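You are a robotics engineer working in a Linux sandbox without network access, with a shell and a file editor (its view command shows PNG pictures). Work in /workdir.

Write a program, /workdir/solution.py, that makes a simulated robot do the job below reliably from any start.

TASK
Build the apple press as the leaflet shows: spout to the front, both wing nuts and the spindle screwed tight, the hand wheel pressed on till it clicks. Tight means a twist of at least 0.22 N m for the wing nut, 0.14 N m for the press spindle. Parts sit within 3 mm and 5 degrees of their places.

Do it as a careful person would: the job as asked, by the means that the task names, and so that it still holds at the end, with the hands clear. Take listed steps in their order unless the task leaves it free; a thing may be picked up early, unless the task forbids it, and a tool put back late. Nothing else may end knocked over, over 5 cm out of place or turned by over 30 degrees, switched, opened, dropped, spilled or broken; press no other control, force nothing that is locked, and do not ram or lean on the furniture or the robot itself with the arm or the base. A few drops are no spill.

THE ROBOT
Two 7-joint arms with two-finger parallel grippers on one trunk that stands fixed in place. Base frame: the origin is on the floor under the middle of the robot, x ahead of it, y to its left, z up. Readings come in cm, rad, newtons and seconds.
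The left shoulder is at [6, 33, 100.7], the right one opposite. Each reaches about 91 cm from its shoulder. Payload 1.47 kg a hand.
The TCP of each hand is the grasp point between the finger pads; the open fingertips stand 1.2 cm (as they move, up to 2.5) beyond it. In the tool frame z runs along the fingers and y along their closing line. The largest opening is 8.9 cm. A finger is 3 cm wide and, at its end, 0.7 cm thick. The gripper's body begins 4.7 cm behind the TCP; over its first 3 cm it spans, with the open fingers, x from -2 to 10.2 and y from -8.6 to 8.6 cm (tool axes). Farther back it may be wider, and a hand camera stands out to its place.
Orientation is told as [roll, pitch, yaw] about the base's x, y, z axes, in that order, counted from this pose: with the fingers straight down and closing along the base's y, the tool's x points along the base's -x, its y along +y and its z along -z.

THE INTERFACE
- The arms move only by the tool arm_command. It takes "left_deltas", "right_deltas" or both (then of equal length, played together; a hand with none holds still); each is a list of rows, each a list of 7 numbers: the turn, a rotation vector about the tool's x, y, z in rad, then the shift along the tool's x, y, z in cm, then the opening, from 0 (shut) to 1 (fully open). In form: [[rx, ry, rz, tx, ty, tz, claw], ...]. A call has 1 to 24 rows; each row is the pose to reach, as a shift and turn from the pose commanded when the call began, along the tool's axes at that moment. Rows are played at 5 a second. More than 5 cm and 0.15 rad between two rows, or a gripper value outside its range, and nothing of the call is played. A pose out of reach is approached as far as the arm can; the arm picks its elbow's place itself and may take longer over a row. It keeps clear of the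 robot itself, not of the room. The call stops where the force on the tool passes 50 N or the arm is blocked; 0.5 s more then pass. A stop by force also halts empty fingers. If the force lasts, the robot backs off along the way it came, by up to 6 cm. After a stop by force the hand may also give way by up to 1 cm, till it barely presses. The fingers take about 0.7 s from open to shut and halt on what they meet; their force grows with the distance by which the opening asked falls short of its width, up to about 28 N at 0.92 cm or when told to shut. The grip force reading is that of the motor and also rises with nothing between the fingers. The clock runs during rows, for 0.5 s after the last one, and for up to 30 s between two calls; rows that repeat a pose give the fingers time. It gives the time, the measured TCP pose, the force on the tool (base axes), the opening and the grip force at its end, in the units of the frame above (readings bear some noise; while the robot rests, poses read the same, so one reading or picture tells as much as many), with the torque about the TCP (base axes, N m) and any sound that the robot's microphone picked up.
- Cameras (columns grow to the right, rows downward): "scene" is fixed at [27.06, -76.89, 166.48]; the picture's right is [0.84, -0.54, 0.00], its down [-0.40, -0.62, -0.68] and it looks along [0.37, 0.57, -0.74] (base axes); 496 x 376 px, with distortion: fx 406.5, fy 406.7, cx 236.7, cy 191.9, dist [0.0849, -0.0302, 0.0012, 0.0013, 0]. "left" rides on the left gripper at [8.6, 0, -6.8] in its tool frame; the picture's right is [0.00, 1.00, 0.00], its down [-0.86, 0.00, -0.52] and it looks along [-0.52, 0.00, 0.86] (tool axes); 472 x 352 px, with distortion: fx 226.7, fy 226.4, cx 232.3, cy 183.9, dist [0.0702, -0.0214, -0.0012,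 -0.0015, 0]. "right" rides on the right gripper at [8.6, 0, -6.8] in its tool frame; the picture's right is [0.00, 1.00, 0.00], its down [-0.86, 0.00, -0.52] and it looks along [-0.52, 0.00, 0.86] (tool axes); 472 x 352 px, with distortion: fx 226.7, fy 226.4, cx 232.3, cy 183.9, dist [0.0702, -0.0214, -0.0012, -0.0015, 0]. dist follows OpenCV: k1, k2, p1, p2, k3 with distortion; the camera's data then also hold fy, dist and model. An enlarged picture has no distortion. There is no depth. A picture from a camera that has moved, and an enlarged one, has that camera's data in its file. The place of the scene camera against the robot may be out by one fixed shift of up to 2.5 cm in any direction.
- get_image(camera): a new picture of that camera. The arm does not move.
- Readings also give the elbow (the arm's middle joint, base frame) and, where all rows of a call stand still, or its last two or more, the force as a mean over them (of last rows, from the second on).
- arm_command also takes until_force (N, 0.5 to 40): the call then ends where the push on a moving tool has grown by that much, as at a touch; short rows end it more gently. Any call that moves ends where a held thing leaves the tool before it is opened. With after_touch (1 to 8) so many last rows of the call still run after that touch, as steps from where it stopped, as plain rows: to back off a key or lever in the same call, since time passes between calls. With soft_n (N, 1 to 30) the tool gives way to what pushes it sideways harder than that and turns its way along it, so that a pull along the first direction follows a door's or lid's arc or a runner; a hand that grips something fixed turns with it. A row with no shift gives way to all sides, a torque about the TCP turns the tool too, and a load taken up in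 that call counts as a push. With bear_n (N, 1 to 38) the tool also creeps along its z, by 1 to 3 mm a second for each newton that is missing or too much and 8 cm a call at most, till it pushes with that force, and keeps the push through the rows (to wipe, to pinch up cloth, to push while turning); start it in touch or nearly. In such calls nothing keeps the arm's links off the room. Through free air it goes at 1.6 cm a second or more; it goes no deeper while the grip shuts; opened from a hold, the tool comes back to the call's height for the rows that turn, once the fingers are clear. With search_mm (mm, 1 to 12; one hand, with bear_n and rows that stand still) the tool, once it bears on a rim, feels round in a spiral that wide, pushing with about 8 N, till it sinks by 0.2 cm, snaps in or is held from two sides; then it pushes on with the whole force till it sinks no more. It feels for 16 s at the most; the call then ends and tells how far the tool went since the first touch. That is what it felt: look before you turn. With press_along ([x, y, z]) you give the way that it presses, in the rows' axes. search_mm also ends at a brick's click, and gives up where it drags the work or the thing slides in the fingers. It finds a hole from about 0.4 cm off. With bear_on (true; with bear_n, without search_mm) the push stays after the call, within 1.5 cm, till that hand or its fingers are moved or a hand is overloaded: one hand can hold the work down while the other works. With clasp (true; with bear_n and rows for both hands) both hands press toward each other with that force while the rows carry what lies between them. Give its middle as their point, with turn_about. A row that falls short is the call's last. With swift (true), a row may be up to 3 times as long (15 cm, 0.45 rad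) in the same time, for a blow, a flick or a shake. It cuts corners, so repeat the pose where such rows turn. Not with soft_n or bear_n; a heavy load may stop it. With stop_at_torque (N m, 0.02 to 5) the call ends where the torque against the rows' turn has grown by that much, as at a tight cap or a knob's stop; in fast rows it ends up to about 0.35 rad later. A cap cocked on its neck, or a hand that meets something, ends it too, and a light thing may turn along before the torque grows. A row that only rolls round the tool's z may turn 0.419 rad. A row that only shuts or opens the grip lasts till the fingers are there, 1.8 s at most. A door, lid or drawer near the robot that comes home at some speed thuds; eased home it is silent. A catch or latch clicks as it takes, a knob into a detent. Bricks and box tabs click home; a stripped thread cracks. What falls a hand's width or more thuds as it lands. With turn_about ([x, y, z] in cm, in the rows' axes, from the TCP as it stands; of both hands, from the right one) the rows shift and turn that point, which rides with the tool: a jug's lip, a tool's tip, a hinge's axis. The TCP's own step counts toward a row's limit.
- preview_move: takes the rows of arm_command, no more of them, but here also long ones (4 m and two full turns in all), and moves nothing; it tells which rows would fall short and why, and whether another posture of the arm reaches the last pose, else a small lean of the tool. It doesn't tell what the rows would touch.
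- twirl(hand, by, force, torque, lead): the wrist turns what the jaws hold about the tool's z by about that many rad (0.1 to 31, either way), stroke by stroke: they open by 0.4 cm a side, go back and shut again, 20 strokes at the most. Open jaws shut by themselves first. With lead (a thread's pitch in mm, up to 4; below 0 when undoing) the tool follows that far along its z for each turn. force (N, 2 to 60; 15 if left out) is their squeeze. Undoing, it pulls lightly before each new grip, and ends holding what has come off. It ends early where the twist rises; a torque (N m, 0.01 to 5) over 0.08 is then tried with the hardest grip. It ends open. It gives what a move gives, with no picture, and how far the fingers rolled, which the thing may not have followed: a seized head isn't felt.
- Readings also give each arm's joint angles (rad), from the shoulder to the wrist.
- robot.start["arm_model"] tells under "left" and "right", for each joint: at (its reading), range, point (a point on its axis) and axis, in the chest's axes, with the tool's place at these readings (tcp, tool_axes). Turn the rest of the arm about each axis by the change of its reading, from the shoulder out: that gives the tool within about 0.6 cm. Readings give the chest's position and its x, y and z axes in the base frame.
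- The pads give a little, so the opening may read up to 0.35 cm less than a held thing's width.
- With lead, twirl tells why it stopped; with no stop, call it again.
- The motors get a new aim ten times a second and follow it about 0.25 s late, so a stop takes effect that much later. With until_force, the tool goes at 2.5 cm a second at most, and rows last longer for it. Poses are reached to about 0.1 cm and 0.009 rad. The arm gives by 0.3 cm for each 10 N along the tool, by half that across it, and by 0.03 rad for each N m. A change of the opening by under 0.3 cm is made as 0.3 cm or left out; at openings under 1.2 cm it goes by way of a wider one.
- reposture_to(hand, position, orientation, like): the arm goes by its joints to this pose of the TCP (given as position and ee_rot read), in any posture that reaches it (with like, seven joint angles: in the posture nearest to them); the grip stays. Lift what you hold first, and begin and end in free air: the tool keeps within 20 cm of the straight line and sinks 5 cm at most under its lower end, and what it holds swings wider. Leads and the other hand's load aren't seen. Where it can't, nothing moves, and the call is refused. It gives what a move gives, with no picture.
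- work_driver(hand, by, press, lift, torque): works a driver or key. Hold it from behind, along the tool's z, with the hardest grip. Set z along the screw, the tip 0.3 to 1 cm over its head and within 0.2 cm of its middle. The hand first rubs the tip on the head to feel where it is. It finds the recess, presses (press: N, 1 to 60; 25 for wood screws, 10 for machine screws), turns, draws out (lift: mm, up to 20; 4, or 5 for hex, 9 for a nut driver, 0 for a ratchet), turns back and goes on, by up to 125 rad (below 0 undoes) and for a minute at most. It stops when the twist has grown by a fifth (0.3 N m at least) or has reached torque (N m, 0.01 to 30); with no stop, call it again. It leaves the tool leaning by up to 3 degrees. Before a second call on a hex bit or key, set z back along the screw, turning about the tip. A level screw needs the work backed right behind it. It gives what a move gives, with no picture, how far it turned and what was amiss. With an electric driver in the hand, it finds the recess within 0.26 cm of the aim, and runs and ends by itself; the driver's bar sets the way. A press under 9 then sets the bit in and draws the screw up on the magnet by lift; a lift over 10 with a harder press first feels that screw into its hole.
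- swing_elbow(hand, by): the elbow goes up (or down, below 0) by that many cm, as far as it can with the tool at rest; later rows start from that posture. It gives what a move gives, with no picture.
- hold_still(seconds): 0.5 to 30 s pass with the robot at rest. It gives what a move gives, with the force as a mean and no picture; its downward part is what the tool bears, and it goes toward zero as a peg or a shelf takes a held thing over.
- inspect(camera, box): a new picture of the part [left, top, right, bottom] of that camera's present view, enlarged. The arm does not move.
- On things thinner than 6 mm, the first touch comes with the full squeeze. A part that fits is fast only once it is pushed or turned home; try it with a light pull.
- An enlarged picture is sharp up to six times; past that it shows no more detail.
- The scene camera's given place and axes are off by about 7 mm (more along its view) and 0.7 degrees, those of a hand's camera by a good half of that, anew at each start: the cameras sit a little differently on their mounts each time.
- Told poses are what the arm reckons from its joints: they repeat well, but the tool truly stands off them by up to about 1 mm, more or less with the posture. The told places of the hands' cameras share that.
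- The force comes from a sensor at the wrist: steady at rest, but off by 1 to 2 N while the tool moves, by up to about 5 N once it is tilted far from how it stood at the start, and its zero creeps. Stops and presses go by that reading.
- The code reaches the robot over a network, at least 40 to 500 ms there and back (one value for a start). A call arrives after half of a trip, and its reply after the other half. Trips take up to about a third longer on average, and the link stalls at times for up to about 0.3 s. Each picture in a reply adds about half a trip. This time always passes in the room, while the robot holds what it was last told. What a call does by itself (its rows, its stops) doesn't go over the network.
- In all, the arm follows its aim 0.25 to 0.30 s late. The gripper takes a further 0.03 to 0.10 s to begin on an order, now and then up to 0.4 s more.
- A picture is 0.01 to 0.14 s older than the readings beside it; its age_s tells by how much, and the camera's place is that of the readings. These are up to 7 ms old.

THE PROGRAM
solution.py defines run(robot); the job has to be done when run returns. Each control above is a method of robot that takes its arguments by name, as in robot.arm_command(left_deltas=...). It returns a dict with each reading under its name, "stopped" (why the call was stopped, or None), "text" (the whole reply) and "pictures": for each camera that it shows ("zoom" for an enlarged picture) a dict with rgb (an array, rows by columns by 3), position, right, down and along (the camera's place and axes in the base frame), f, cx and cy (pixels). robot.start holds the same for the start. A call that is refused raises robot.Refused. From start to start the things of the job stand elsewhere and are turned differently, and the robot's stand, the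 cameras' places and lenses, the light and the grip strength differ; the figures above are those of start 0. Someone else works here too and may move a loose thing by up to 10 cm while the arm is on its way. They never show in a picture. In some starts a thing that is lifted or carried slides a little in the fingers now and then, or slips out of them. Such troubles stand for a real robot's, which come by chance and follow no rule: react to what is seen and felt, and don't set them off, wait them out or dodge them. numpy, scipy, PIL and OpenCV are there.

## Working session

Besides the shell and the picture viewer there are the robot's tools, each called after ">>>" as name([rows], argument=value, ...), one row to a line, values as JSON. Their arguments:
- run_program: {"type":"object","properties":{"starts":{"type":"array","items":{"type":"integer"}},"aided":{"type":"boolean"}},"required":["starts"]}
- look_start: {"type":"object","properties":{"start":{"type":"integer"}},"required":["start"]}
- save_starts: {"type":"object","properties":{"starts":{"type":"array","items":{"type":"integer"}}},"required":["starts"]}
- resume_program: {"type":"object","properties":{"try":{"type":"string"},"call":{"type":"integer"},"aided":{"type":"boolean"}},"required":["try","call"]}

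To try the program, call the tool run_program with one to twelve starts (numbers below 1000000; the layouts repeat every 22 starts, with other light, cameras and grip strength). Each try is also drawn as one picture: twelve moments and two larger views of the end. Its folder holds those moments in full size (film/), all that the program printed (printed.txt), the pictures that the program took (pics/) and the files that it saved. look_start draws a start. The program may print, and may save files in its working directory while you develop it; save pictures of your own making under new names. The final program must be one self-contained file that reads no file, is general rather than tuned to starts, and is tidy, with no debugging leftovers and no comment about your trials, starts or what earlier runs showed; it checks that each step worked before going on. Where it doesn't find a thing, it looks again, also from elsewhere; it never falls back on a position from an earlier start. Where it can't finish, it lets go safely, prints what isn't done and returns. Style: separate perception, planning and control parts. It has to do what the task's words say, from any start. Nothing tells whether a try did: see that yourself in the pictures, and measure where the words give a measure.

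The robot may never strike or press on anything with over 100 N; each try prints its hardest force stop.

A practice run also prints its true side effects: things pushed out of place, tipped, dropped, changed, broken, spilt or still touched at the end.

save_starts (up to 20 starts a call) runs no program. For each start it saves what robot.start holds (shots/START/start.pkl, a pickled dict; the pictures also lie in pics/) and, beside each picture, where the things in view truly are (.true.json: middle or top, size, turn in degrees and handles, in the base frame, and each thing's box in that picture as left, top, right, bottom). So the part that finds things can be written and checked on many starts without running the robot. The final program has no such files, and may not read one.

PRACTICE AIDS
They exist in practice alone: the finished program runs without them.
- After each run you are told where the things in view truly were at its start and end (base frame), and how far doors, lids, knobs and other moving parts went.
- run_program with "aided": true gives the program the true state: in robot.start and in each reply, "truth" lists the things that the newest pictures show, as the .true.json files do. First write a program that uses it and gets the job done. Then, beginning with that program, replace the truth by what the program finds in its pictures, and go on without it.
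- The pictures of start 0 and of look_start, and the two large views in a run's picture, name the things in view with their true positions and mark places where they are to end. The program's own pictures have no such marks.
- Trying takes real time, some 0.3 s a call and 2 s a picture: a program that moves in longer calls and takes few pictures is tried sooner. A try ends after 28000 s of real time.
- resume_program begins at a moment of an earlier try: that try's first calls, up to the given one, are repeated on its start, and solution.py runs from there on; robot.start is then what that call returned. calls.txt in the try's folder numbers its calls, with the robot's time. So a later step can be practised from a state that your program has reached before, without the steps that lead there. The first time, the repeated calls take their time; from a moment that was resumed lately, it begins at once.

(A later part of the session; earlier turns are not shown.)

>>> run_program(starts=[12,13,14])

```text
start 12: the program ran to its end; ended at 2022 s after 645 calls; force stops 0; side effects: none; picture: runs/056_start12/film.png
truly, at the start (base frame, cm): apple press base middle [70.4, -21.1, 82.9], turned -85.0 degrees; juice pan middle [75.8, 3.3, 75.2], turned -84.0 degrees; basket disc middle [79.5, -43.0, 75.6], turned -90.0 degrees; basket stave middle [54.8, 14.3, 78.3], turned -90.0 degrees; basket stave middle [54.8, 9.7, 78.3], turned -90.0 degrees; basket stave middle [54.8, 5.1, 78.3], turned -90.0 degrees; basket stave middle [54.7, 0.5, 78.3], turned -90.0 degrees; basket stave middle [61.2, 14.3, 78.3], turned -90.0 degrees; basket stave middle [61.2, 9.7, 78.3], turned -90.0 degrees; basket stave middle [61.2, 5.1, 78.3], turned -90.0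 degrees; basket stave middle [61.1, 0.5, 78.3], turned -90.0 degrees; basket hoop middle [84.2, -62.9, 74.8], turned -130.0 degrees; pressing plate middle [83.1, 25.1, 77.1], turned -36.0 degrees; cross beam middle [54.3, -17.4, 75.6], turned -98.0 degrees; brass spacer middle [55.8, -52.7, 76.0], turned 78.0 degrees; brass spacer middle [68.0, -62.7, 76.0], turned 36.0 degrees
truly, at the end (base frame, cm): apple press base middle [67.6, -21.2, 82.9], turned -84.0 degrees; juice pan middle [66.0, -21.3, 76.5], turned -84.0 degrees; basket disc middle [67.7, -21.2, 77.3], turned -84.0 degrees; basket stave middle [70.8, -17.4, 80.0], turned 141.0 degrees; basket stave middle [63.9, -18.1, 80.0], turned -129.0 degrees; basket stave middle [71.6, -24.2, 80.0], turned -129.0 degrees; basket stave middle [72.6, -20.6, 80.0], turned -84.0 degrees; basket stave middle [62.9, -21.7, 80.0], turned -84.0 degrees; basket stave middle [64.6, -25.0, 80.0], turned 141.0 degrees; basket stave middle [68.3, -26.1, 80.0], turned -174.0 degrees; basket stave middle [67.2, -16.3, 80.0], turned -174.0 degrees; basket hoop middle [67.6, -21.2, 83.2], turned -84.0 degrees; pressing plate middle [67.7, -21.2, 82.0], turned -74.0 degrees; cross beam middle [67.6, -21.2, 89.1], turned -84.0 degrees; brass spacer middle [68.8, -32.0, 85.5], turned 124.0 degrees; brass spacer middle [66.5, -10.5, 85.5], turned 91.0 degrees
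The press is built.

start 13: the program ran to its end; ended at 2246 s after 737 calls; force stops 0; side effects: none; picture: runs/056_start13/film.png
truly, at the start (base frame, cm): apple press base middle [74.7, -16.5, 82.9], turned -88.0 degrees; juice pan middle [76.9, 7.6, 75.2], turned 89.0 degrees; basket disc middle [83.6, -40.5, 75.6], turned -76.0 degrees; basket stave middle [55.4, 18.7, 78.3], turned -90.0 degrees; basket stave middle [55.4, 14.1, 78.3], turned -90.0 degrees; basket stave middle [55.4, 9.5, 78.3], turned -90.0 degrees; basket stave middle [55.4, 4.9, 78.3], turned -90.0 degrees; basket stave middle [61.8, 18.7, 78.3], turned -90.0 degrees; basket stave middle [61.8, 14.1, 78.3], turned -90.0 degrees; basket stave middle [61.8, 9.5, 78.3], turned -90.0 degrees; basket stave middle [61.8, 4.9, 78.3], turned -90.0 degrees; basket hoop middle [87.2, -62.5, 74.8], turned -113.0 degrees; pressing plate middle [77.3, 25.6, 77.1], turned 123.0 degrees; cross beam middle [56.8, -12.2, 75.6], turned -92.0 degrees; brass spacer middle [61.1, -36.3, 76.0], turned 88.0 degrees; brass spacer middle [69.3, -37.3, 76.0], turned 73.0 degrees
truly, at the end (base frame, cm): apple press base middle [66.4, -17.2, 82.9], turned -79.0 degrees; juice pan middle [64.9, -17.5, 76.5], turned -79.0 degrees; basket disc middle [66.5, -17.1, 77.3], turned -34.0 degrees; basket stave middle [70.6, -19.9, 80.0], turned -124.0 degrees; basket stave middle [69.3, -13.1, 80.0], turned 146.0 degrees; basket stave middle [67.5, -22.0, 80.0], turned -169.0 degrees; basket stave middle [65.6, -12.3, 80.0], turned -169.0 degrees; basket stave middle [61.7, -18.1, 80.0], turned 101.0 degrees; basket stave middle [71.3, -16.2, 80.0], turned -79.0 degrees; basket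 stave middle [63.8, -21.2, 80.0], turned -34.0 degrees; basket stave middle [62.5, -14.4, 80.0], turned -124.0 degrees; basket hoop middle [66.5, -17.2, 83.2], turned -79.0 degrees; pressing plate middle [66.5, -17.3, 82.0], turned 91.0 degrees; cross beam middle [66.5, -17.2, 89.1], turned -79.0 degrees; brass spacer middle [68.5, -27.8, 85.5], turned 98.0 degrees; brass spacer middle [64.5, -6.5, 85.5], turned 98.0 degrees
base within reach: the beam is not where it was
spindle: the spindle stands otherwise than was planned for
The press is built.

start 14: the program ran to its end; ended at 3208 s after 1389 calls; force stops 0; side effects: none; picture: runs/056_start14/film.png
truly, at the start (base frame, cm): apple press base middle [73.1, -6.5, 82.9], turned -86.0 degrees; juice pan middle [76.5, 21.1, 75.2], turned 67.0 degrees; basket disc middle [77.9, -31.5, 75.6], turned -94.0 degrees; basket stave middle [54.0, 28.1, 78.3], turned -91.0 degrees; basket stave middle [53.9, 23.5, 78.3], turned -91.0 degrees; basket stave middle [53.8, 18.9, 78.3], turned -91.0 degrees; basket stave middle [53.7, 14.3, 78.3], turned -91.0 degrees; basket stave middle [60.4, 28.0, 78.3], turned -91.0 degrees; basket stave middle [60.3, 23.4, 78.3], turned -91.0 degrees; basket stave middle [60.2, 18.8, 78.3], turned -91.0 degrees; basket stave middle [60.1, 14.2, 78.3], turned -91.0 degrees; basket hoop middle [75.2, -53.6, 74.8], turned -145.0 degrees; pressing plate middle [78.6, 44.6, 77.1], turned -44.0 degrees; cross beam middle [56.1, -6.0, 75.6], turned -104.0 degrees; brass spacer middle [52.3, -37.1, 76.0], turned 169.0 degrees; brass spacer middle [52.2, -24.2, 76.0], turned -48.0 degrees
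truly, at the end (base frame, cm): apple press base middle [62.9, -7.0, 82.9], turned -83.0 degrees; juice pan middle [66.5, -5.0, 77.2], turned -40.0 degrees; basket disc middle [77.9, -31.5, 75.6], turned -94.0 degrees; basket stave middle [54.0, 28.1, 78.3], turned -91.0 degrees; basket stave middle [53.9, 23.5, 78.3], turned -91.0 degrees; basket stave middle [53.8, 18.9, 78.3], turned -91.0 degrees; basket stave middle [53.7, 14.3, 78.3], turned -91.0 degrees; basket stave middle [60.4, 28.0, 78.3], turned -91.0 degrees; basket stave middle [60.3, 23.4, 78.3], turned -91.0 degrees; basket stave middle [60.2, 18.8, 78.3], turned -91.0 degrees; basket stave middle [60.1, 14.2, 78.3], turned -91.0 degrees; basket hoop middle [75.2, -53.6, 74.8], turned -145.0 degrees; pressing plate middle [78.6, 44.6, 77.1], turned -44.0 degrees; cross beam middle [64.0, 42.1, 75.6], turned -30.0 degrees; brass spacer middle [52.3, -37.1, 76.0], turned 169.0 degrees; brass spacer middle [52.2, -24.2, 76.0], turned -48.0 degrees
juice pan: the pan slipped
juice pan: a pan is missing
juice pan: a pan is missing
juice pan: a pan is missing
juice pan: a pan is missing
juice pan: a pan is missing
juice pan: a pan is missing
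juice pan: a pan is missing
juice pan: a pan is missing
juice pan: a pan is missing
Not done: juice pan, basket disc, stave 1, stave 2, stave 3, stave 4, stave 5, stave 6, stave 7, stave 8, basket hoop, pressing plate, first spacer, second spacer, cross beam, first wing nut, second wing nut, spindle, hand wheel
```

```bash
cd /workdir; ls runs/056_start14 runs/056_start14/film; ls runs/056_start14/pics | wc -l; head -120 runs/056_start14/calls.txt | cut -c1-170
```

```text
runs/056_start14:
calls.txt
film
film.png
pics
printed.txt
solution.py

runs/056_start14/film:
00_0s.png
01_51s.png
02_138s.png
03_246s.png
04_391s.png
05_652s.png
06_1056s.png
07_1308s.png
08_1621s.png
09_2037s.png
10_2642s.png
11_3208s.png
1074
1 2.9 s reposture_to
2 4.1 s hold_still
3 8.7 s reposture_to
4 9.9 s hold_still
5 14.3 s arm_command
6 16.1 s arm_command
7 17.3 s hold_still
8 17.3 s inspect
9 19.0 s arm_command
10 20.1 s hold_still
11 20.2 s inspect
12 21.8 s arm_command
13 23.0 s hold_still
14 23.0 s inspect
15 27.5 s arm_command
16 32.8 s arm_command
17 34.6 s arm_command
18 35.7 s hold_still
19 35.8 s inspect
20 37.2 s arm_command
21 38.4 s hold_still
22 38.4 s inspect
23 40.1 s arm_command
24 41.2 s hold_still
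25 41.3 s inspect
26 45.4 s arm_command
27 45.4 s inspect
28 45.5 s inspect
29 45.6 s inspect
30 49.3 s arm_command
31 50.9 s reposture_to
32 52.0 s hold_still
33 52.1 s inspect
34 52.2 s inspect
35 52.3 s inspect
36 57.0 s arm_command
37 58.5 s reposture_to
38 59.7 s hold_still
39 65.1 s arm_command
40 67.1 s arm_command
41 69.2 s reposture_to
42 70.4 s hold_still
43 70.4 s inspect
44 70.5 s inspect
45 70.6 s inspect
46 74.5 s arm_command
47 74.5 s inspect
48 74.7 s inspect
49 74.7 s inspect
50 78.6 s arm_command
51 80.7 s reposture_to
52 81.8 s hold_still
53 81.9 s inspect
54 82.0 s inspect
55 82.1 s inspect
56 91.7 s arm_command
57 95.5 s arm_command
58 95.6 s inspect
59 100.9 s arm_command
60 101.0 s inspect
61 106.0 s arm_command
62 106.0 s inspect
63 111.6 s arm_command
64 113.4 s arm_command
65 113.4 s inspect
66 118.2 s arm_command
67 119.7 s reposture_to
68 120.9 s hold_still
69 120.9 s inspect
70 127.0 s arm_command
71 130.0 s arm_command
72 131.8 s reposture_to
73 132.9 s hold_still
74 138.4 s arm_command
75 139.8 s arm_command
76 139.9 s inspect
77 144.3 s arm_command
78 144.3 s inspect
79 149.0 s arm_command
80 149.1 s inspect
81 154.1 s arm_command
82 154.1 s inspect
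83 159.2 s arm_command
84 159.2 s inspect
85 180.7 s arm_command
86 184.1 s arm_command
87 185.7 s reposture_to
88 186.8 s hold_still
89 191.1 s arm_command
90 191.2 s inspect
91 207.1 s arm_command
92 207.2 s inspect
93 211.9 s arm_command
94 212.0 s inspect
95 221.2 s arm_command
96 226.9 s arm_command
97 231.1 s arm_command
98 233.7 s arm_command
99 233.7 s inspect
100 235.1 s arm_command
101 239.0 s arm_command
102 240.6 s arm_command
103 242.2 s arm_command
104 242.3 s inspect
105 246.1 s arm_command
106 251.5 s arm_command
107 252.7 s arm_command
108 257.7 s arm_command
109 257.7 s inspect
110 259.7 s arm_command
111 262.1 s arm_command
112 263.5 s arm_command
113 266.1 s arm_command
114 266.2 s inspect
115 268.6 s arm_command
116 272.9 s arm_command
117 273.0 s inspect
118 274.3 s arm_command
119 278.3 s arm_command
120 279.7 s arm_command
```

View /workdir/runs/056_start14/film.png

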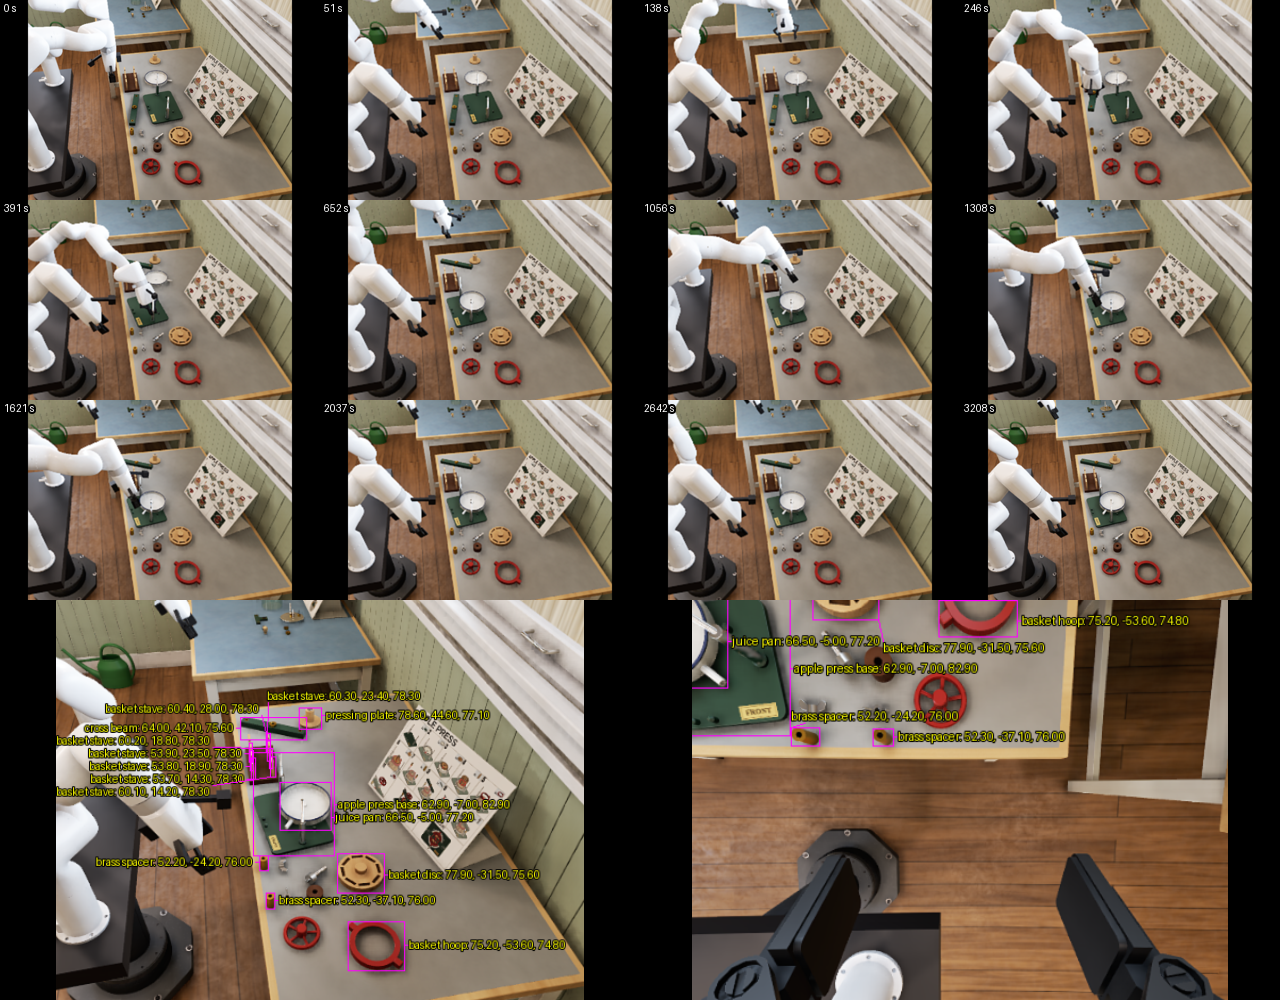

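```bash
cd /workdir && sed -n '150,330p' runs/056_start14/calls.txt | awk '{printf "%s %s %s; ", $1,$2,substr($4,1,4)}'; echo; ls runs/056_start14/pics | sed -n '100,260p' | grep png | tr '\n' ' '; cat src/h_*.py
```

```text
150 351.8 arm_; 151 354.4 arm_; 152 355.8 arm_; 153 357.2 arm_; 154 358.8 arm_; 155 361.4 arm_; 156 361.4 insp; 157 367.3 arm_; 158 370.0 arm_; 159 371.8 arm_; 160 377.5 arm_; 161 381.9 arm_; 162 381.9 insp; 163 383.3 arm_; 164 387.3 arm_; 165 388.9 arm_; 166 391.1 arm_; 167 392.8 arm_; 168 394.6 arm_; 169 396.0 arm_; 170 398.6 arm_; 171 398.7 insp; 172 402.9 arm_; 173 408.3 arm_; 174 412.1 arm_; 175 414.6 arm_; 176 414.7 insp; 177 416.1 arm_; 178 420.1 arm_; 179 421.6 arm_; 180 423.2 arm_; 181 423.3 insp; 182 427.2 arm_; 183 432.3 arm_; 184 433.9 hold; 185 435.3 arm_; 186 438.1 arm_; 187 438.2 insp; 188 441.2 arm_; 189 441.3 insp; 190 446.9 arm_; 191 448.1 arm_; 192 453.0 arm_; 193 453.0 insp; 194 477.9 arm_; 195 480.7 arm_; 196 480.8 insp; 197 480.9 insp; 198 481.0 insp; 199 484.7 arm_; 200 485.9 arm_; 201 485.9 insp; 202 486.0 insp; 203 486.1 insp; 204 490.2 arm_; 205 495.7 arm_; 206 498.9 arm_; 207 500.7 repo; 208 501.9 hold; 209 501.9 insp; 210 502.0 insp; 211 502.1 insp; 212 506.1 arm_; 213 506.1 insp; 214 506.2 insp; 215 506.3 insp; 216 510.0 arm_; 217 511.7 repo; 218 512.9 hold; 219 513.0 insp; 220 513.0 insp; 221 513.1 insp; 222 517.8 arm_; 223 523.4 arm_; 224 528.1 arm_; 225 530.1 repo; 226 531.2 hold; 227 531.3 insp; 228 537.0 arm_; 229 540.0 arm_; 230 542.6 arm_; 231 542.6 insp; 232 548.3 arm_; 233 550.7 arm_; 234 556.2 arm_; 235 557.8 arm_; 236 557.9 insp; 237 583.3 arm_; 238 584.9 arm_; 239 587.6 arm_; 240 587.6 insp; 241 587.8 insp; 242 587.9 insp; 243 591.6 arm_; 244 593.5 repo; 245 594.6 hold; 246 594.7 insp; 247 594.8 insp; 248 594.9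 insp; 249 600.4 arm_; 250 602.2 repo; 251 603.3 hold; 252 608.6 arm_; 253 610.4 repo; 254 611.6 hold; 255 611.6 insp; 256 611.7 insp; 257 611.8 insp; 258 615.5 arm_; 259 617.0 repo; 260 618.2 hold; 261 618.2 insp; 262 618.3 insp; 263 618.4 insp; 264 622.4 arm_; 265 622.4 insp; 266 622.5 insp; 267 622.6 insp; 268 627.8 arm_; 269 633.4 arm_; 270 636.4 arm_; 271 638.9 repo; 272 640.1 hold; 273 640.1 insp; 274 645.8 arm_; 275 645.9 insp; 276 651.6 arm_; 277 657.0 arm_; 278 658.4 repo; 279 659.5 hold; 280 665.0 arm_; 281 669.2 arm_; 282 670.9 repo; 283 672.1 hold; 284 672.2 insp; 285 694.4 arm_; 286 698.8 arm_; 287 700.6 repo; 288 701.7 hold; 289 704.2 arm_; 290 704.3 insp; 291 704.4 insp; 292 704.5 insp; 293 708.2 arm_; 294 709.8 repo; 295 710.9 hold; 296 711.0 insp; 297 711.1 insp; 298 711.2 insp; 299 715.9 arm_; 300 717.4 repo; 301 718.6 hold; 302 724.1 arm_; 303 726.1 arm_; 304 728.2 repo; 305 729.3 hold; 306 729.4 insp; 307 729.5 insp; 308 729.6 insp; 309 733.5 arm_; 310 733.5 insp; 311 733.6 insp; 312 733.7 insp; 313 737.6 arm_; 314 739.7 repo; 315 740.9 hold; 316 740.9 insp; 317 741.0 insp; 318 741.1 insp; 319 748.3 arm_; 320 750.5 arm_; 321 751.9 repo; 322 753.1 hold; 323 753.1 insp; 324 756.4 arm_; 325 756.4 insp; 326 761.5 arm_; 327 766.9 arm_; 328 768.1 arm_; 329 768.2 insp; 330 791.1 arm_; 
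1049_zoom.png 104_zoom.png 1050_zoom.png 1055_zoom.png 1057_zoom.png 1061_zoom.png 1063_zoom.png 1064_zoom.png 1065_zoom.png 1067_zoom.png 1068_zoom.png 1069_zoom.png 1075_zoom.png 1076_zoom.png 1077_zoom.png 1079_zoom.png 1080_zoom.png 1081_zoom.png 1085_zoom.png 1086_zoom.png 1087_zoom.png 1094_zoom.png 1098_zoom.png 1103_zoom.png 1107_zoom.png 1108_zoom.png 1109_zoom.png 1113_zoom.png 1114_zoom.png 1115_zoom.png 1122_zoom.png 1123_zoom.png 1124_zoom.png 1128_zoom.png 1129_zoom.png 112_zoom.png 1130_zoom.png 1132_zoom.png 1133_zoom.png 1134_zoom.png 1140_zoom.png 1142_zoom.png 1152_zoom.png 1158_zoom.png 1159_zoom.png 115_zoom.png 1160_zoom.png 1164_zoom.png 1165_zoom.png 1166_zoom.png 1174_zoom.png 1175_zoom.png 1176_zoom.png 1178_zoom.png 1179_zoom.png 117_zoom.png 1180_zoom.png 1184_zoom.png 1185_zoom.png 1186_zoom.png 1191_zoom.png 1193_zoom.png 1197_zoom.png 1200_zoom.png 1201_zoom.png 1202_zoom.png 1204_zoom.png 1205_zoom.png 1206_zoom.png 1212_zoom.png 1213_zoom.png 1214_zoom.png 1216_zoom.png 1217_zoom.png 1218_zoom.png 1222_zoom.png 1223_zoom.png 1224_zoom.png 1230_zoom.png 1234_zoom.png 1239_zoom.png 

# ======================================================================================
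# Control: looking about
# ======================================================================================

FINGER_SHOTS = ((0.2, (130, 190, 340, 346)), (0.55, (100, 150, 370, 352)), (1.0, (45, 72, 425, 352)))
FINGER_STATIONS = {"right": -58, "left": 32}
STATIONS = (("left", 47), ("left", 21), ("right", -6), ("right", -33), ("right", -60))
OVERVIEW, TILES = (70, 0, 400, 246), ((138, 95, 326, 235), (138, 0, 326, 140))


def corners_of(thing):
    return apply(thing.pose, np.vstack([solid.corners for solid in thing.kind.shape.solids]))


def ball(point, radius):
    return point + radius * np.vstack([np.eye(3), -np.eye(3)])


class Lookout:
    """Takes pictures with the hands' cameras and keeps the scene up to date."""

    def __init__(self, mover):
        self.mover, self.scene, self.planner, self.hands = mover, mover.scene, mover.planner, mover.hands
        self.last_seen = {}

    def survey(self, shifted_by=(0, 0)):
        """Pictures of the whole table, as (hand, picture, tool pose, box)."""
        shots = []
        for name, y in STATIONS:
            hand = self.hands[name]
            self.mover.travel(hand, outward(53 + shifted_by[0], y + shifted_by[1], 112, 31 * DEG), opening=FULL_OPENING)
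            shots += [(hand, hand.picture(box), hand.pose, box) for box in (OVERVIEW,) + TILES]
        return shots

    @staticmethod
    def views_for(kind, shots):
        """Large parts are looked for in the overviews, small ones in the enlarged tiles."""
        small = kind.shape.extent < 4.5 and kind.name != "stave"
        return [hand.view_of(picture, tool, FULL_OPENING) for hand, picture, tool, box in shots if (box in TILES) == small]

    def shoot_fingers(self, hand):
        self.mover.travel(hand, outward(70, FINGER_STATIONS[hand.name], 104, 50 * DEG))
        shots = []
        for claw, box in FINGER_SHOTS:
            hand.open_to(claw * FULL_OPENING)
            hand.call("hold_still", seconds=0.6)
            shots.append((hand.picture(box), hand.width))
        return finger_views(shots)

    def sides_of(self, hand, thing, count):
        """Viewpoints on a thing that differ as much as possible."""
        options = [o for o in self.planner.viewpoints(hand.name, thing.middle, 36, hand.balls) if o[0] < 2.6]
        chosen = options[:1]
        while len(chosen) < min(count, len(options)):
            chosen.append(max(options, key=lambda o: min(gap(o[2], c[2])[1] + 0.02 * gap(o[2], c[2])[0] for c in chosen)))
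        return sorted(chosen, key=lambda option: option[3][6]), len(options)

    def calibrate(self, hand, fingers, targets):
        """Finds how the camera sits on the hand, from its fingers and from a part seen from several sides."""
        (sides, _), thing = max(((self.sides_of(hand, thing, 5), thing) for thing in targets), key=lambda e: e[0][1])
        shape, sights = thing.kind.shape, []
        for _, _, pose, joints in sides:
            self.mover.travel(hand, pose, joints)
            view = hand.look(corners_of(thing), 3.0)
            found = track([view], shape, thing.pose, ON_LEVEL, 1.5, ())
            if found.support > 0.45:
                sights.append((view, hand.pose, shape))
                thing.pose = found.pose
        for _ in range(2):
            hand.mount, thing.pose = adjust_mount(hand.mount, fingers, sights, thing.pose)
        return thing.pose[2, 3]

    def get_bearings(self):
        """Calibrates the cameras and finds the table and all that stands on it."""
        scene = self.scene
        fingers = {hand: self.shoot_fingers(hand) for hand in self.hands.values()}
        shots = self.survey()
        for hand, views in fingers.items():
            hand.mount = adjust_mount(rough_mount(views), views)[0]
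            hand.balance = white_balance([picture for owner, picture, _, box in shots if owner is hand and box == OVERVIEW])
        scene.table = Solid("table", 0, 200, outline=table_outline(self.views_for(KINDS["base"], shots), scene.level))
        self.read_survey(shots, ("base", "pan", "disc"))
        targets = scene.of("pan") + scene.of("disc")
        if targets:
            scene.level = float(np.mean([self.calibrate(hand, views, targets) for hand, views in fingers.items()]))
        scene.things.clear()
        self.read_survey(shots, [name for name, kind in KINDS.items() if kind.colour != "steel"])
        for kind in KINDS.values():
            self.comb(shots, kind)
        for holder in scene.of("holder"):
            self.last_seen["spindle"] = holder.middle
        for kind in KINDS.values():
            with contextlib.suppress(Trouble):
                self.find(kind)

    def read_survey(self, shots, names):
        """Adds the parts that a survey shows plainly."""
        scene = self.scene
        for kind in (KINDS[name] for name in names):
            scene.things += find_parts(self.views_for(kind, shots), kind, scene.table, scene.level, scene.things, kind.count)

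    def comb(self, shots, kind):
        """Looks closely at the likeliest places that a survey shows for the missing parts of a kind."""
        scene, decoys = self.scene, []
        while (missing := scene.lacks(kind)) and len(decoys) < 3:
            suspects = find_parts(self.views_for(kind, shots), kind, scene.table, scene.level, scene.things + decoys,
                                  missing, FAINT_MERIT)
            decoys += [suspect for suspect in suspects if not self.study(suspect)]
            if not suspects:
                return

    def visit(self, point, distance, tried):
        """Brings a camera over a point, and gives its hand. It shuns the lines of sight in `tried`, and adds to them."""
        def sight_line(tool):
            return (tool @ CAMERA_MOUNT)[:3, 2]

        options = [(cost + 0.01 * gap(h.pose, pose)[0] + 0.3 * gap(h.pose, pose)[1]
                    + sum(4 * ramp(np.linalg.norm(old - sight_line(pose)), 0.7, 0) for old in tried), h, pose, joints)
                   for h in self.hands.values() for reach in (distance, distance + 8)
                   for cost, _, pose, joints in self.planner.viewpoints(h.name, point, reach, hand_with(FULL_OPENING))]
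        if not options:
            raise Trouble("no viewpoint")
        _, hand, pose, joints = min(options, key=lambda option: option[0])
        tried.append(sight_line(pose))
        self.mover.travel(hand, pose, joints, FULL_OPENING)
        return hand

    def study(self, suspect):
        """Adds to the scene the part that a close look, from one side or two, shows where one is suspected."""
        scene, kind, point, tried = self.scene, suspect.kind, suspect.middle, []
        with contextlib.suppress(Trouble):
            for _ in range(2):
                view = self.visit(point, 28, tried).look(ball(point, kind.shape.extent + 2))
                if found := find_parts([view], kind, patch(point, 1.5), scene.level, scene.things, 1, sure_merit(kind)):
                    scene.things += found
                    return True
        return False

    def look_near(self, kind, point, tried, radius=12):
        """Looks from three new sides for a part near a point; it may also lie on other things, or lean on them."""
        scene, others = self.scene, bodies(self.scene.things)
        views = [self.visit(point, 36, tried).look(ball(point, radius + kind.shape.extent)) for _ in range(3)]
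        suspects = find_parts(views, kind, patch(point, radius), scene.level, scene.things, 1, FAINT_MERIT)
        rivals = [merit(views, kind, Fit(s.pose, *support(views, kind.shape, s.pose, others)), others) for s in suspects]
        value, pose = Tumble(views, kind, point, radius, scene.table, scene.level, others).best() if kind.sites else (0, EYE)
        plainly_askew = value > max(rivals + [sure_merit(kind)]) + 0.08
        if (plainly_askew or not any(self.study(suspect) for suspect in suspects)) and value > sure_merit(kind) + 0.08:
            scene.things.append(Thing(kind, pose))

    def find(self, kind):
        """Finds the missing parts of a kind: first near where one was last seen, then all over the table."""
        scene, tried = self.scene, []
        for shifted_by in ((4, 8), (-3, -8), (0, 0)):
            if scene.lacks(kind) and kind.name in self.last_seen:
                with contextlib.suppress(Trouble):
                    self.look_near(kind, np.array([*self.last_seen[kind.name][:2], scene.level]), tried)
            if scene.lacks(kind):
                self.comb(self.survey(shifted_by), kind)
        if scene.lacks(kind):
            raise Trouble("a %s is missing" % kind.name)

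    def refit(self, hand, thing, spreads, reach):
        """Fits a thing anew in a fresh picture from where the hand is."""
        view = hand.look(corners_of(thing))
        return view, track([view], thing.kind.shape, thing.pose, spreads, reach, bodies(self.scene.things, [thing]))

    def sight(self, hand, thing, spreads=ON_LEVEL, reach=0.6):
        """Brings a thing's pose up to date, and tells whether it is still there."""
        scene, others = self.scene, bodies(self.scene.things, [thing])
        view, found = self.refit(hand, thing, spreads, reach)
        by_outline = 1.2 * found.support if scene.guests(thing) else found.support - 0.22
        value, pose = max(merit([view], thing.kind, found, others), by_outline), found.pose
        if value < 0.68 and thing.host is None and len(thing.kind.stances) > 1:
            for rival, other_pose in search([view], thing.kind, patch(thing.middle, 1.0), scene.level, others):
                if rival > value + 0.06:
                    value, pose = rival, other_pose
        there = value >= sure_merit(thing.kind)
        if there:
            scene.move(thing, pose)
        return there

    def confirm(self, thing, spreads=ON_LEVEL):
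        """Tells whether a thing is where it is thought to be, by a look from one good viewpoint or two."""
        tried, distance = [], 24 + thing.kind.shape.extent
        return any(self.sight(self.visit(thing.middle, distance, tried), thing, spreads, 1.0) for _ in range(2))

    def compare(self, base, things):
        """Measures where parts stand on the base, in a picture whose camera is placed by the base itself."""
        scene, shape = self.scene, base.kind.shape
        view, found = self.refit(self.visit(base.pose[:3, 3] + 4 * UP, 36, []), base, ON_LEVEL, 0.8)
        found = fit([view], shape, found.pose, NEAR_UPRIGHT, 0.2, bodies(scene.things, [base]))
        if found.support < 0.4:
            raise Lost(base)
        view.place(base.pose @ inv(found.pose) @ view.pose)
        for thing in things:
            found = track([view], thing.kind.shape, thing.pose, ON_LEVEL, 0.5, bodies(scene.things, [thing]))
            if found.support > 0.45 and found.count > 60:
                scene.move(thing, found.pose)

    def relocate(self, thing):
        """Looks for a thing that has gone, and takes what stood in it along to where it is now."""
        scene, company = self.scene, [thing] + self.scene.guests(thing)
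        known = scene.things[:] = [other for other in scene.things if other not in company]
        self.last_seen[thing.kind.name] = thing.middle
        try:
            self.find(thing.kind)
        except Trouble:
            scene.things += company if thing.placed or not thing.kind.sites else []
            raise
        if len(company) > 1 or thing.kind.name == "base":
            found = next(other for other in scene.of(thing.kind.name) if other not in known)
            scene.things[:] = known + company
            scene.move(thing, nearest_twin(thing.kind, found.pose, thing.pose))

    def recover(self, thing):
        """Finds out what has become of a thing that was not where it was expected."""
        root = thing
        while root.host:
            root = root.host
        for suspect in dict.fromkeys([root, thing]):
            loose = suspect.kind.sites and not suspect.placed and suspect.host in [None] + self.scene.of("rack")
            if loose or not self.confirm(suspect):
                self.relocate(suspect)

    def check_host(self, hand, host, spreads):
        """Measures, past the load, where the thing stands that is to receive it."""
        _, found = self.refit(hand, host, spreads, 0.6)
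        if found.support < 0.35:
            raise Lost(host)
        self.scene.move(host, found.pose)

    def check_grasp(self, hand):
        """Measures how the load lies in the hand."""
        load = hand.load
        view = hand.look(corners_of(load))
        found = fit_held(view, load.kind.shape, load.pose, hand.pose, bodies(self.scene.things, [load]))
        if found.support < 0.3:
            raise Lost(load, "has shifted in the hand")
        hand.grasp, load.pose = inv(hand.pose) @ found.pose, found.pose
        return found
```

```bash
cd /workdir && cat src/d_finding.py; ls tools
```

```text
# ======================================================================================
# Perception: finding the table and the things on it
# ======================================================================================

LEAST_MERIT, FAINT_MERIT = 0.48, 0.38


@dataclass(eq=False)
class Thing:
    """A part, a rack or a holder; it moves along with its `host`."""
    kind: Kind
    pose: np.ndarray
    placed: bool = False
    host: "Thing" = None

    @property
    def body(self):
        return self.kind.shape, self.pose

    @property
    def middle(self):
        return apply(self.pose, self.kind.shape.middle)


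def bodies(things, but=()):
    return [thing.body for thing in things if thing not in but]


def nearest_twin(kind, pose, other):
    """Of the poses that look the same as a pose, the one that is turned the least against another."""
    return min((pose @ twin for twin in kind.twins), key=lambda twin: gap(twin, other)[1])


def white_balance(pictures):
    """Gains that turn the commonest near-grey colour of the pictures, the table's, into TABLE_GREY."""
    pixels = np.vstack([cv2.blur(np.asarray(p["rgb"], np.float32), (4, 4))[::4, ::4].reshape(-1, 3) for p in pictures])
    logs = np.log(pixels[pixels.min(1) > 50])
    hue, centre = logs - logs.mean(1, keepdims=True), np.zeros(3)
    for window in (0.25, 0.15, 0.08, 0.05, 0.05):
        near = np.linalg.norm(hue - centre, axis=1) < window
        centre = np.median(hue[near], axis=0)
    return TABLE_GREY / np.exp(centre + np.median(logs[near].mean(1)))


def table_outline(views, level):
    """The convex outline of the grey table top, as far as the views show it."""
    step, corner = 0.5, np.array([25.0, -110.0])
    cells = corner + step * np.stack(np.mgrid[:170, :400], -1)
    points = np.dstack([cells, np.full(cells.shape[:2], level)])
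    grey = np.max([sample(v.tint("table"), v.project(points)) * v.covers(points) for v in views], axis=0)
    mask = cv2.morphologyEx((grey > 0.7).astype(np.uint8), cv2.MORPH_OPEN, np.ones((5, 5), np.uint8))
    _, labels, stats, _ = cv2.connectedComponentsWithStats(mask, connectivity=4)
    top = cells[labels == 1 + np.argmax(stats[1:, cv2.CC_STAT_AREA])].astype(np.float32)
    return cv2.approxPolyDP(cv2.convexHull(top), 0.5, True)[:, 0].astype(float)


class Evidence:
    """What one view says for or against a kind of part, leaving aside the things that are known."""

    def __init__(self, view, kind, others):
        self.view, self.kind, self.others = view, kind, others
        self.known = view.grown(view.silhouettes(list(others) + view.riders), 0.4)
        self.tint = view.tint(kind.colour)
        self.fresh, self._bounds = self.tint * (1 - self.known), {}

    def bounds(self, step):
        if step not in self._bounds:
            self._bounds[step] = self.view.grown(self.fresh, step / 2), self.view.grown(self.fresh, -step / 2)
        return self._bounds[step]

    def scores(self, pose, offsets, step):
        """For shifts of a pose that are `step` apart, how well the colour and the edges agree."""
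        view, (most, least) = self.view, self.bounds(step)
        faces, around = view.faces(self.kind, pose, limit=48), view.surround(self.kind.shape, pose, 0.35)
        if min(len(faces), len(around)) < 3:
            return np.zeros(len(offsets))
        colour = (sample(most, view.project(faces + offsets[:, None])).mean(1)
                  - sample(least, view.project(around + offsets[:, None])).mean(1))
        scores, near = 0.5 * colour, colour >= 0.6 * colour.max()
        if colour.max() > 0.15:
            scores[near] += sweep(view, self.kind.shape, pose, offsets[near], step).mean(1)
        return scores

    def guesses(self, stance, period, cells, step):
        """Likely poses of a part that rests in a stance at one of the cells, as (score, pose)."""
        view, shape, found = self.view, self.kind.shape, []
        middle = apply(stance, shape.middle)
        stance = shift(-middle[0], -middle[1]) @ stance
        footprint = apply(stance, shape.points)[:, :2]
        radius = np.linalg.norm(footprint, axis=1).max()
        coloured = np.unique(np.floor(footprint[shape.colours == self.kind.colour] / 0.8), axis=0)
        cells = cells[view.covers(cells + UP * middle[2], 10)]
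        window = 1 + 2 * int(radius / view.scale)
        share = sample(cv2.blur(self.bounds(step)[0], (window, window)), view.project(cells + UP * middle[2]))
        cells = cells[share > max(len(coloured) * 0.2 / (2 * radius) ** 2, 0.35 * share.max(initial=0))]
        tiles = np.floor(cells[:, :2] / max(12.0, 2 * radius)) @ (1, 1000)
        for tile in np.unique(tiles):
            spots = cells[tiles == tile]
            centre, best = spots.mean(0), []
            for yaw in np.linspace(0, period, 1 + int(period * radius / (1.5 * step)), endpoint=False):
                pose = shift(*centre) @ turn(z=yaw) @ stance
                scores = self.scores(pose, spots - centre, step)
                best += [(scores[k], shift(*spots[k] - centre) @ pose) for k in np.argsort(-scores)[:40:2]]
            found += distinct(best, shape, 0.4 * radius, 6)
        return found

    def sharpen(self, pose, period, step):
        """The best pose on a finer grid round a guess."""
        middle, offsets = apply(pose, self.kind.shape.middle), lattice(step / 3, step, step, 0)
        yaws = np.arange(-3, 4) * 0.4 * step / self.kind.shape.extent if period else [0]
        poses = [about(middle, turn(z=yaw)) @ pose for yaw in yaws]
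        scores = np.array([self.scores(p, offsets, step / 3) for p in poses])
        k, j = np.unravel_index(np.argmax(scores), scores.shape)
        return shift(*offsets[j]) @ poses[k]

    def colour(self, pose):
        """How much of the part's colour lies inside its outline, less how much lies just outside."""
        view = self.view
        faces, around = view.faces(self.kind, pose, self.others), view.surround(self.kind.shape, pose, 0.4)
        inside = sample(view.grown(self.tint, 0.1), view.project(faces)).sum() / max(len(faces), 5)
        return inside - sample(self.fresh, view.project(around)).sum() / max(len(around), 5)


def merit(views, kind, found, others=()):
    """From 0 to 1, how well a fitted part agrees with the pictures in outline and colour."""
    colour = max((Evidence(view, kind, others).colour(found.pose) for view in views), default=0.0)
    return np.sqrt(found.support * max(colour, 0.0))


def sure_merit(kind):
    """The merit that a close look has to give; a plain piece of wood is the most easily mistaken."""
    return 0.65 if kind.name == "stave" else LEAST_MERIT


def distinct(scored, shape, distance, most=12):
    """The best of (score, pose, ...) entries, without those that lie where a better one does."""
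    kept = []
    for entry in sorted(scored, key=lambda e: -e[0]):
        middle = apply(entry[1], shape.middle)
        if all(np.linalg.norm(middle - apply(k[1], shape.middle)) > distance for k in kept):
            kept.append(entry)
        if len(kept) == most:
            break
    return kept


def settle(views, kind, pose, reach, others):
    """Fits a part where it rests, trying all its turns about its own axis."""
    found = fit(views, kind.shape, pose, ON_LEVEL, reach, others)
    if kind.spins:
        scores = [sum((sweep(view, kind.shape, found.pose @ spin, np.zeros((1, 3)), 0.4, others, 2000) - 0.1).sum()
                      for view in views[:2]) for spin in kind.spins]
        found = fit(views, kind.shape, found.pose @ kind.spins[np.argmax(scores)], ON_LEVEL, min(reach, 0.25), others)
    return found


def showing(views, point):
    """The views that show a point, the sharpest first."""
    return sorted((v for v in views if v.covers(point, 12)), key=lambda v: v.pixel_size(point))


def overlaps(shape, pose, others, depth=0.45):
    """Whether a part would cut into one of the others, or lie just where one of its kind does."""
    points, middle = apply(pose, thinned(shape.points, 150)), apply(pose, shape.middle)
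    for other, at in others:
        apart = np.linalg.norm(apply(at, other.middle) - middle)
        if apart < other.extent + shape.extent and (other is shape and apart < 1.0
                                                    or other.distance(apply(inv(at), points)).min() < -depth):
            return True
    return False


def search(views, kind, area, level, others, count=1, least=LEAST_MERIT):
    """Up to `count` parts of a kind that rest on the table within an area, as (merit, pose), the best first."""
    shape, step = kind.shape, float(np.clip(kind.shape.extent / 15, 0.16, 0.9))
    (x0, y0), (x1, y1) = area.outline.min(0) - 2, area.outline.max(0) + 2
    cells = np.stack(np.meshgrid(np.arange(x0, x1, step), np.arange(y0, y1, step), level), -1).reshape(-1, 3)
    cells = cells[area.distance(cells) < 2]
    sources, found, kept = [Evidence(view, kind, others) for view in views], [], []
    for stance, period in kind.stances:
        scored = [(*guess, source) for source in sources for guess in source.guesses(stance, period, cells, step)]
        scored = [g for g in distinct(scored, shape, 0.3 * shape.extent) if not overlaps(shape, g[1], others, 1.0)]
        for score, pose, source in scored[:3 * count + 1]:
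            if score > max(0.25, 0.6 * scored[0][0]):
                seen = showing(views, apply(pose, shape.middle))[:3]
                fitted = settle(seen, kind, source.sharpen(pose, period, step), step / 2.5, others)
                found.append((merit(seen, kind, fitted, others), fitted.pose))
        kept = []
        for value, pose in distinct(found, shape, 0.5 * shape.extent):
            if value > least and not overlaps(shape, pose, others + [(shape, p) for _, p in kept]):
                kept.append((value, pose))
        if kind.colour != "steel" and sum(value > 0.7 for value, _ in kept) >= count:
            break
    return kept[:count]


def gaps(points, level, others):
    """How far points lie from the table and the other things; below 0 they lie inside one."""
    return np.min([points[:, 2] - level] + [shape.distance(apply(inv(at), points)) for shape, at in others], axis=0)


class Tumble:
    """Searches views from several sides for a part that has come to rest anyhow near a point: on others, or leaning."""

    STEP, HEIGHT, BROOD, PARENTS = 0.5, 20.0, 1500, 100

    def __init__(self, views, kind, point, radius, table, level, others):
        self.views, self.kind, self.level, self.others = views, kind, level, others
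        self.random, reach = np.random.default_rng(0), radius + kind.shape.extent
        centre = np.array([*point[:2], level + self.HEIGHT / 2 - 1])
        cells = centre + lattice(self.STEP, reach, reach, self.HEIGHT / 2)
        near = [(shape, at) for shape, at in others
                if np.linalg.norm(apply(at, shape.middle) - point) < 1.5 * reach + shape.extent]
        room, side = gaps(cells, level, near), 1 + 2 * int(reach / self.STEP)
        self.corner, self.room = cells[0], room.reshape(side, side, -1)
        ground = lattice(1.0, reach + 8, reach + 8, 0) + (*point[:2], level)
        self.votes = [self.colour_votes(view, ground[table.distance(ground) < 0]) for view in views]
        cells = cells[(np.abs(cells - point)[:, :2].max(1) < radius) & (room > 0) & (room < kind.shape.extent)]
        shares = sum(sample(view.blurred(np.maximum(image, 0), 0.3 * kind.shape.extent), view.project(cells))
                     * view.covers(cells) for view, image in zip(views, self.votes))
        self.middles = cells[np.argsort(-shares)]

    def colour_votes(self, view, ground):
        """Per pixel, from -1 to 1, how much its colour speaks for an unknown part of the kind over the ground."""
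        explained = view.grown(view.silhouettes(self.others, self.kind.colour) | view.silhouettes(view.riders), 0.25)
        inside = cv2.fillConvexPoly(np.zeros_like(explained), cv2.convexHull(view.project(ground).astype(np.int32)), 1)
        tint, doubt = view.tint(self.kind.colour), 1 - 0.5 * view.silhouettes(self.others)
        return np.float32(inside * (1 - explained) * (tint - (1 - tint) * doubt))

    def fitness(self, points, normals, blur):
        """For sets of points on the part's skin, the votes that they cover, less how far they float or sink in."""
        room = ndimage.map_coordinates(self.room, np.moveaxis(points - self.corner, 2, 0) / self.STEP,
                                       order=1, mode="nearest")
        scores = -0.15 * np.abs(room.min(1))
        for view, image in zip(self.views, self.votes):
            facing = np.maximum((unit(view.eye - points) * normals).sum(2), 0)
            scores += (facing * sample(view.blurred(image, blur), view.project(points))).mean(1)
        return scores

    def breed(self, count):
        """The fittest pose that can be bred from random poses about the `count` likeliest middles."""
        shape, random = self.kind.shape, self.random
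        skin = random.permutation(shape.skin[shape.colours == self.kind.colour])[:90]
        attitudes = Rotation.from_quat(random.normal(size=(self.BROOD, 4)))
        middles = random.choice(self.middles[:count], self.BROOD)
        for scatter in np.geomspace(0.4, 0.03, 10):
            axes = attitudes.as_matrix().swapaxes(1, 2)
            scores = self.fitness((skin[:, :3] - shape.middle) @ axes + middles[:, None], skin[:, 3:] @ axes,
                                  0.3 * scatter * shape.extent)
            parents = np.repeat(np.argsort(-scores)[:self.PARENTS], self.BROOD // self.PARENTS)
            best = frame(middles[parents[0]], axes[parents[0]]) @ shift(*-shape.middle)
            attitudes = Rotation.from_rotvec(random.normal(0, scatter, (self.BROOD, 3))) * attitudes[parents]
            middles = middles[parents] + random.normal(0, 0.5 * scatter * shape.extent, (self.BROOD, 3))
        return best

    def rated(self, pose, spreads, reach):
        """A pose fitted anew, as (merit, pose); one in which the part rests on nothing has no merit."""
        fitted = fit(self.views, self.kind.shape, pose, spreads, reach, self.others)
        points = apply(fitted.pose, self.kind.shape.points)
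        sound = (abs(gaps(points, self.level, self.others).min()) < 0.45
                 and sum(v.covers(points).all() for v in self.views) > 1)
        return merit(self.views, self.kind, fitted, self.others) if sound else 0.0, fitted.pose

    def best(self):
        """The best pose as (merit, pose). Parts tend to rest with one or two of their axes level, so that is favoured."""
        shape, found = self.kind.shape, []
        for count in (30, 30, 100, 100, 300, 300, 1000, 1000):
            pose = fit(self.views, shape, self.breed(count), ANY_WAY, 0.4, self.others).pose
            pose = settle(self.views, self.kind, pose, 0.15, self.others).pose
            found.append((*self.rated(pose, ANY_WAY, 0.12), 0))
            for level_axes in (1, 2):
                up = pose[:3, np.argsort(np.abs(pose[2, :3]))[level_axes:]]
                lean = np.cross(unit(up @ up[2]), UP)
                found.append((*self.rated(about(apply(pose, shape.middle), turn(*lean)) @ pose, NEAR_UPRIGHT, 0.4),
                              level_axes))
        return max(found, key=lambda entry: entry[0] + 0.06 * entry[2])[:2]


def sockets(kind, things):
    """Where racks and holders keep parts of this kind, as (host, pose)."""
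    if kind.name == "stave":
        return [(thing, pose) for thing in things if thing.kind.name == "rack" for pose in rack_slots(thing.pose)]
    if kind.name == "spindle":
        return [(thing, thing.pose @ shift(z=HOLDER_FLOOR)) for thing in things if thing.kind.name == "holder"]
    return []


def search_sockets(views, kind, things, least):
    """The parts of a kind that stand in their rack or holder, the surest first. A stave may lean in its slot."""
    others, fellows, found = bodies(things), bodies(t for t in things if t.kind is kind), []
    leans = [EYE] + [about((0, 0, 0.7), turn(x=side * 12.5 * DEG)) for side in (-1, 1) if kind.name == "stave"]
    free = [(host, pose) for host, pose in sockets(kind, things)
            if not all(overlaps(kind.shape, pose @ lean, fellows, 0.2) for lean in leans)]
    for host, pose in free:
        seen = showing(views, apply(pose, kind.shape.middle))[:3]
        around, best = others + [(kind.shape, p) for _, p in free if p is not pose], (0.0, None)
        for lean in leans:
            fitted = settle(seen, kind, pose @ lean, 0.3, around)
            value = merit(seen, kind, fitted, around) - (0 if lean is EYE else 0.08)
            if gap(fitted.pose, pose)[0] < 0.8 and value > best[0]:
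                best = value, Thing(kind, fitted.pose, host=host)
        found.append(best)
    return [thing for value, thing in sorted(found, key=lambda entry: -entry[0]) if value > least]


def find_parts(views, kind, area, level, things, count, least=LEAST_MERIT):
    """Up to `count` parts of a kind that are not among the known things, in their sockets or on the table."""
    found = search_sockets(views, kind, things, max(least, LEAST_MERIT))[:count]
    if len(found) < count:
        lying = search(views, kind, area, level, bodies(things + found), count - len(found), least)
        found += [Thing(kind, pose) for _, pose in lying]
    return found


def patch(point, radius):
    """The part of the table round a point."""
    return Solid("table", 0, 200, outline=polygon(radius, 8) + point[:2])


def track(views, shape, pose, spreads, reach, others):
    """Fits a part that may be off by `reach`: first by trying shifts and turns, then by its edges.

    A part that stands on a thread may have turned by any angle.
    """
    step, twists = max(0.08, reach / 8), lattice(0.25, float(spreads[5, 5] > 0.1))
    offsets, most = lattice(step, reach, reach, 0), reach / max(shape.extent, 4)
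    if spreads is ON_AXIS:
        offsets, twists, most = lattice(step, step, step, reach / 2), lattice(0.05, 1), PI / 2
    poses = [about(apply(pose, shape.middle), turn(z=twist * most)) @ pose for twist in twists[:, 0]]
    scores = np.array([sum(sweep(view, shape, p, offsets, step, others).mean(1) for view in views) for p in poses])
    scores -= 0.05 * len(views) * np.hypot(twists, np.linalg.norm(offsets, axis=1) / reach)
    k, j = np.unravel_index(np.argmax(scores), scores.shape)
    return max((fit(views, shape, start, spreads, 0.2, others) for start in (pose, shift(*offsets[j]) @ poses[k])),
               key=lambda found: found.support)


def fit_held(view, shape, pose, tool, others):
    """Fits a part that lies between the pads, where it can only slide along them and swing about their closing line.

    Of a part that is seen edge-on, so few edges tell of that, that only a slide straight down is reckoned with.
    """
    def telling(at):
        return support([view], shape, at, others, tool[:3, 1])

    centre = apply(inv(pose), tool[:3, 3] + tool[:3, 2])
    firm = fit([view], shape, pose, freedom((0.1, 0.03, 0.015), (0.006, 0.01, 0.03), tool), 0.2, others, centre)
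    share, count = telling(firm.pose)
    if count < 35:
        sunk = max(shifted(firm.pose, -np.arange(0.15, 1.9, 0.05)[:, None] * UP), key=telling)
        return Fit(sunk, *support([view], shape, sunk, others)) if telling(sunk)[0] > max(0.5, share + 0.3) else firm
    offsets = lattice(0.12, 1.0, 0, 1.5) @ tool[:3, :3].T
    swung = [about(apply(pose, centre), turn(*angle * tool[:3, 1])) @ pose for angle in np.arange(-8, 9) * 2.5 * DEG]
    scores = np.array([sweep(view, shape, p, offsets, 0.12, others, 100).mean(1) for p in swung])
    k, j = np.unravel_index(np.argmax(scores), scores.shape)
    free = freedom((0.5, 0.04, 0.5), (0.01, 0.1, 0.05), tool)
    slid = max((fit([view], shape, start, free, 0.2, others, centre) for start in (firm.pose, shift(*offsets[j]) @ swung[k])),
               key=lambda found: found.support)
    return slid if slid.support > firm.support + 0.08 else firm
ba2.py
bad.py
det.py
dims.py
ends.py
env.py
f.sh
meas.py
mf.py
mont.py
moved.py
plan.py
refine.py
replan.py
sub.py
trace.py
vm.py
```

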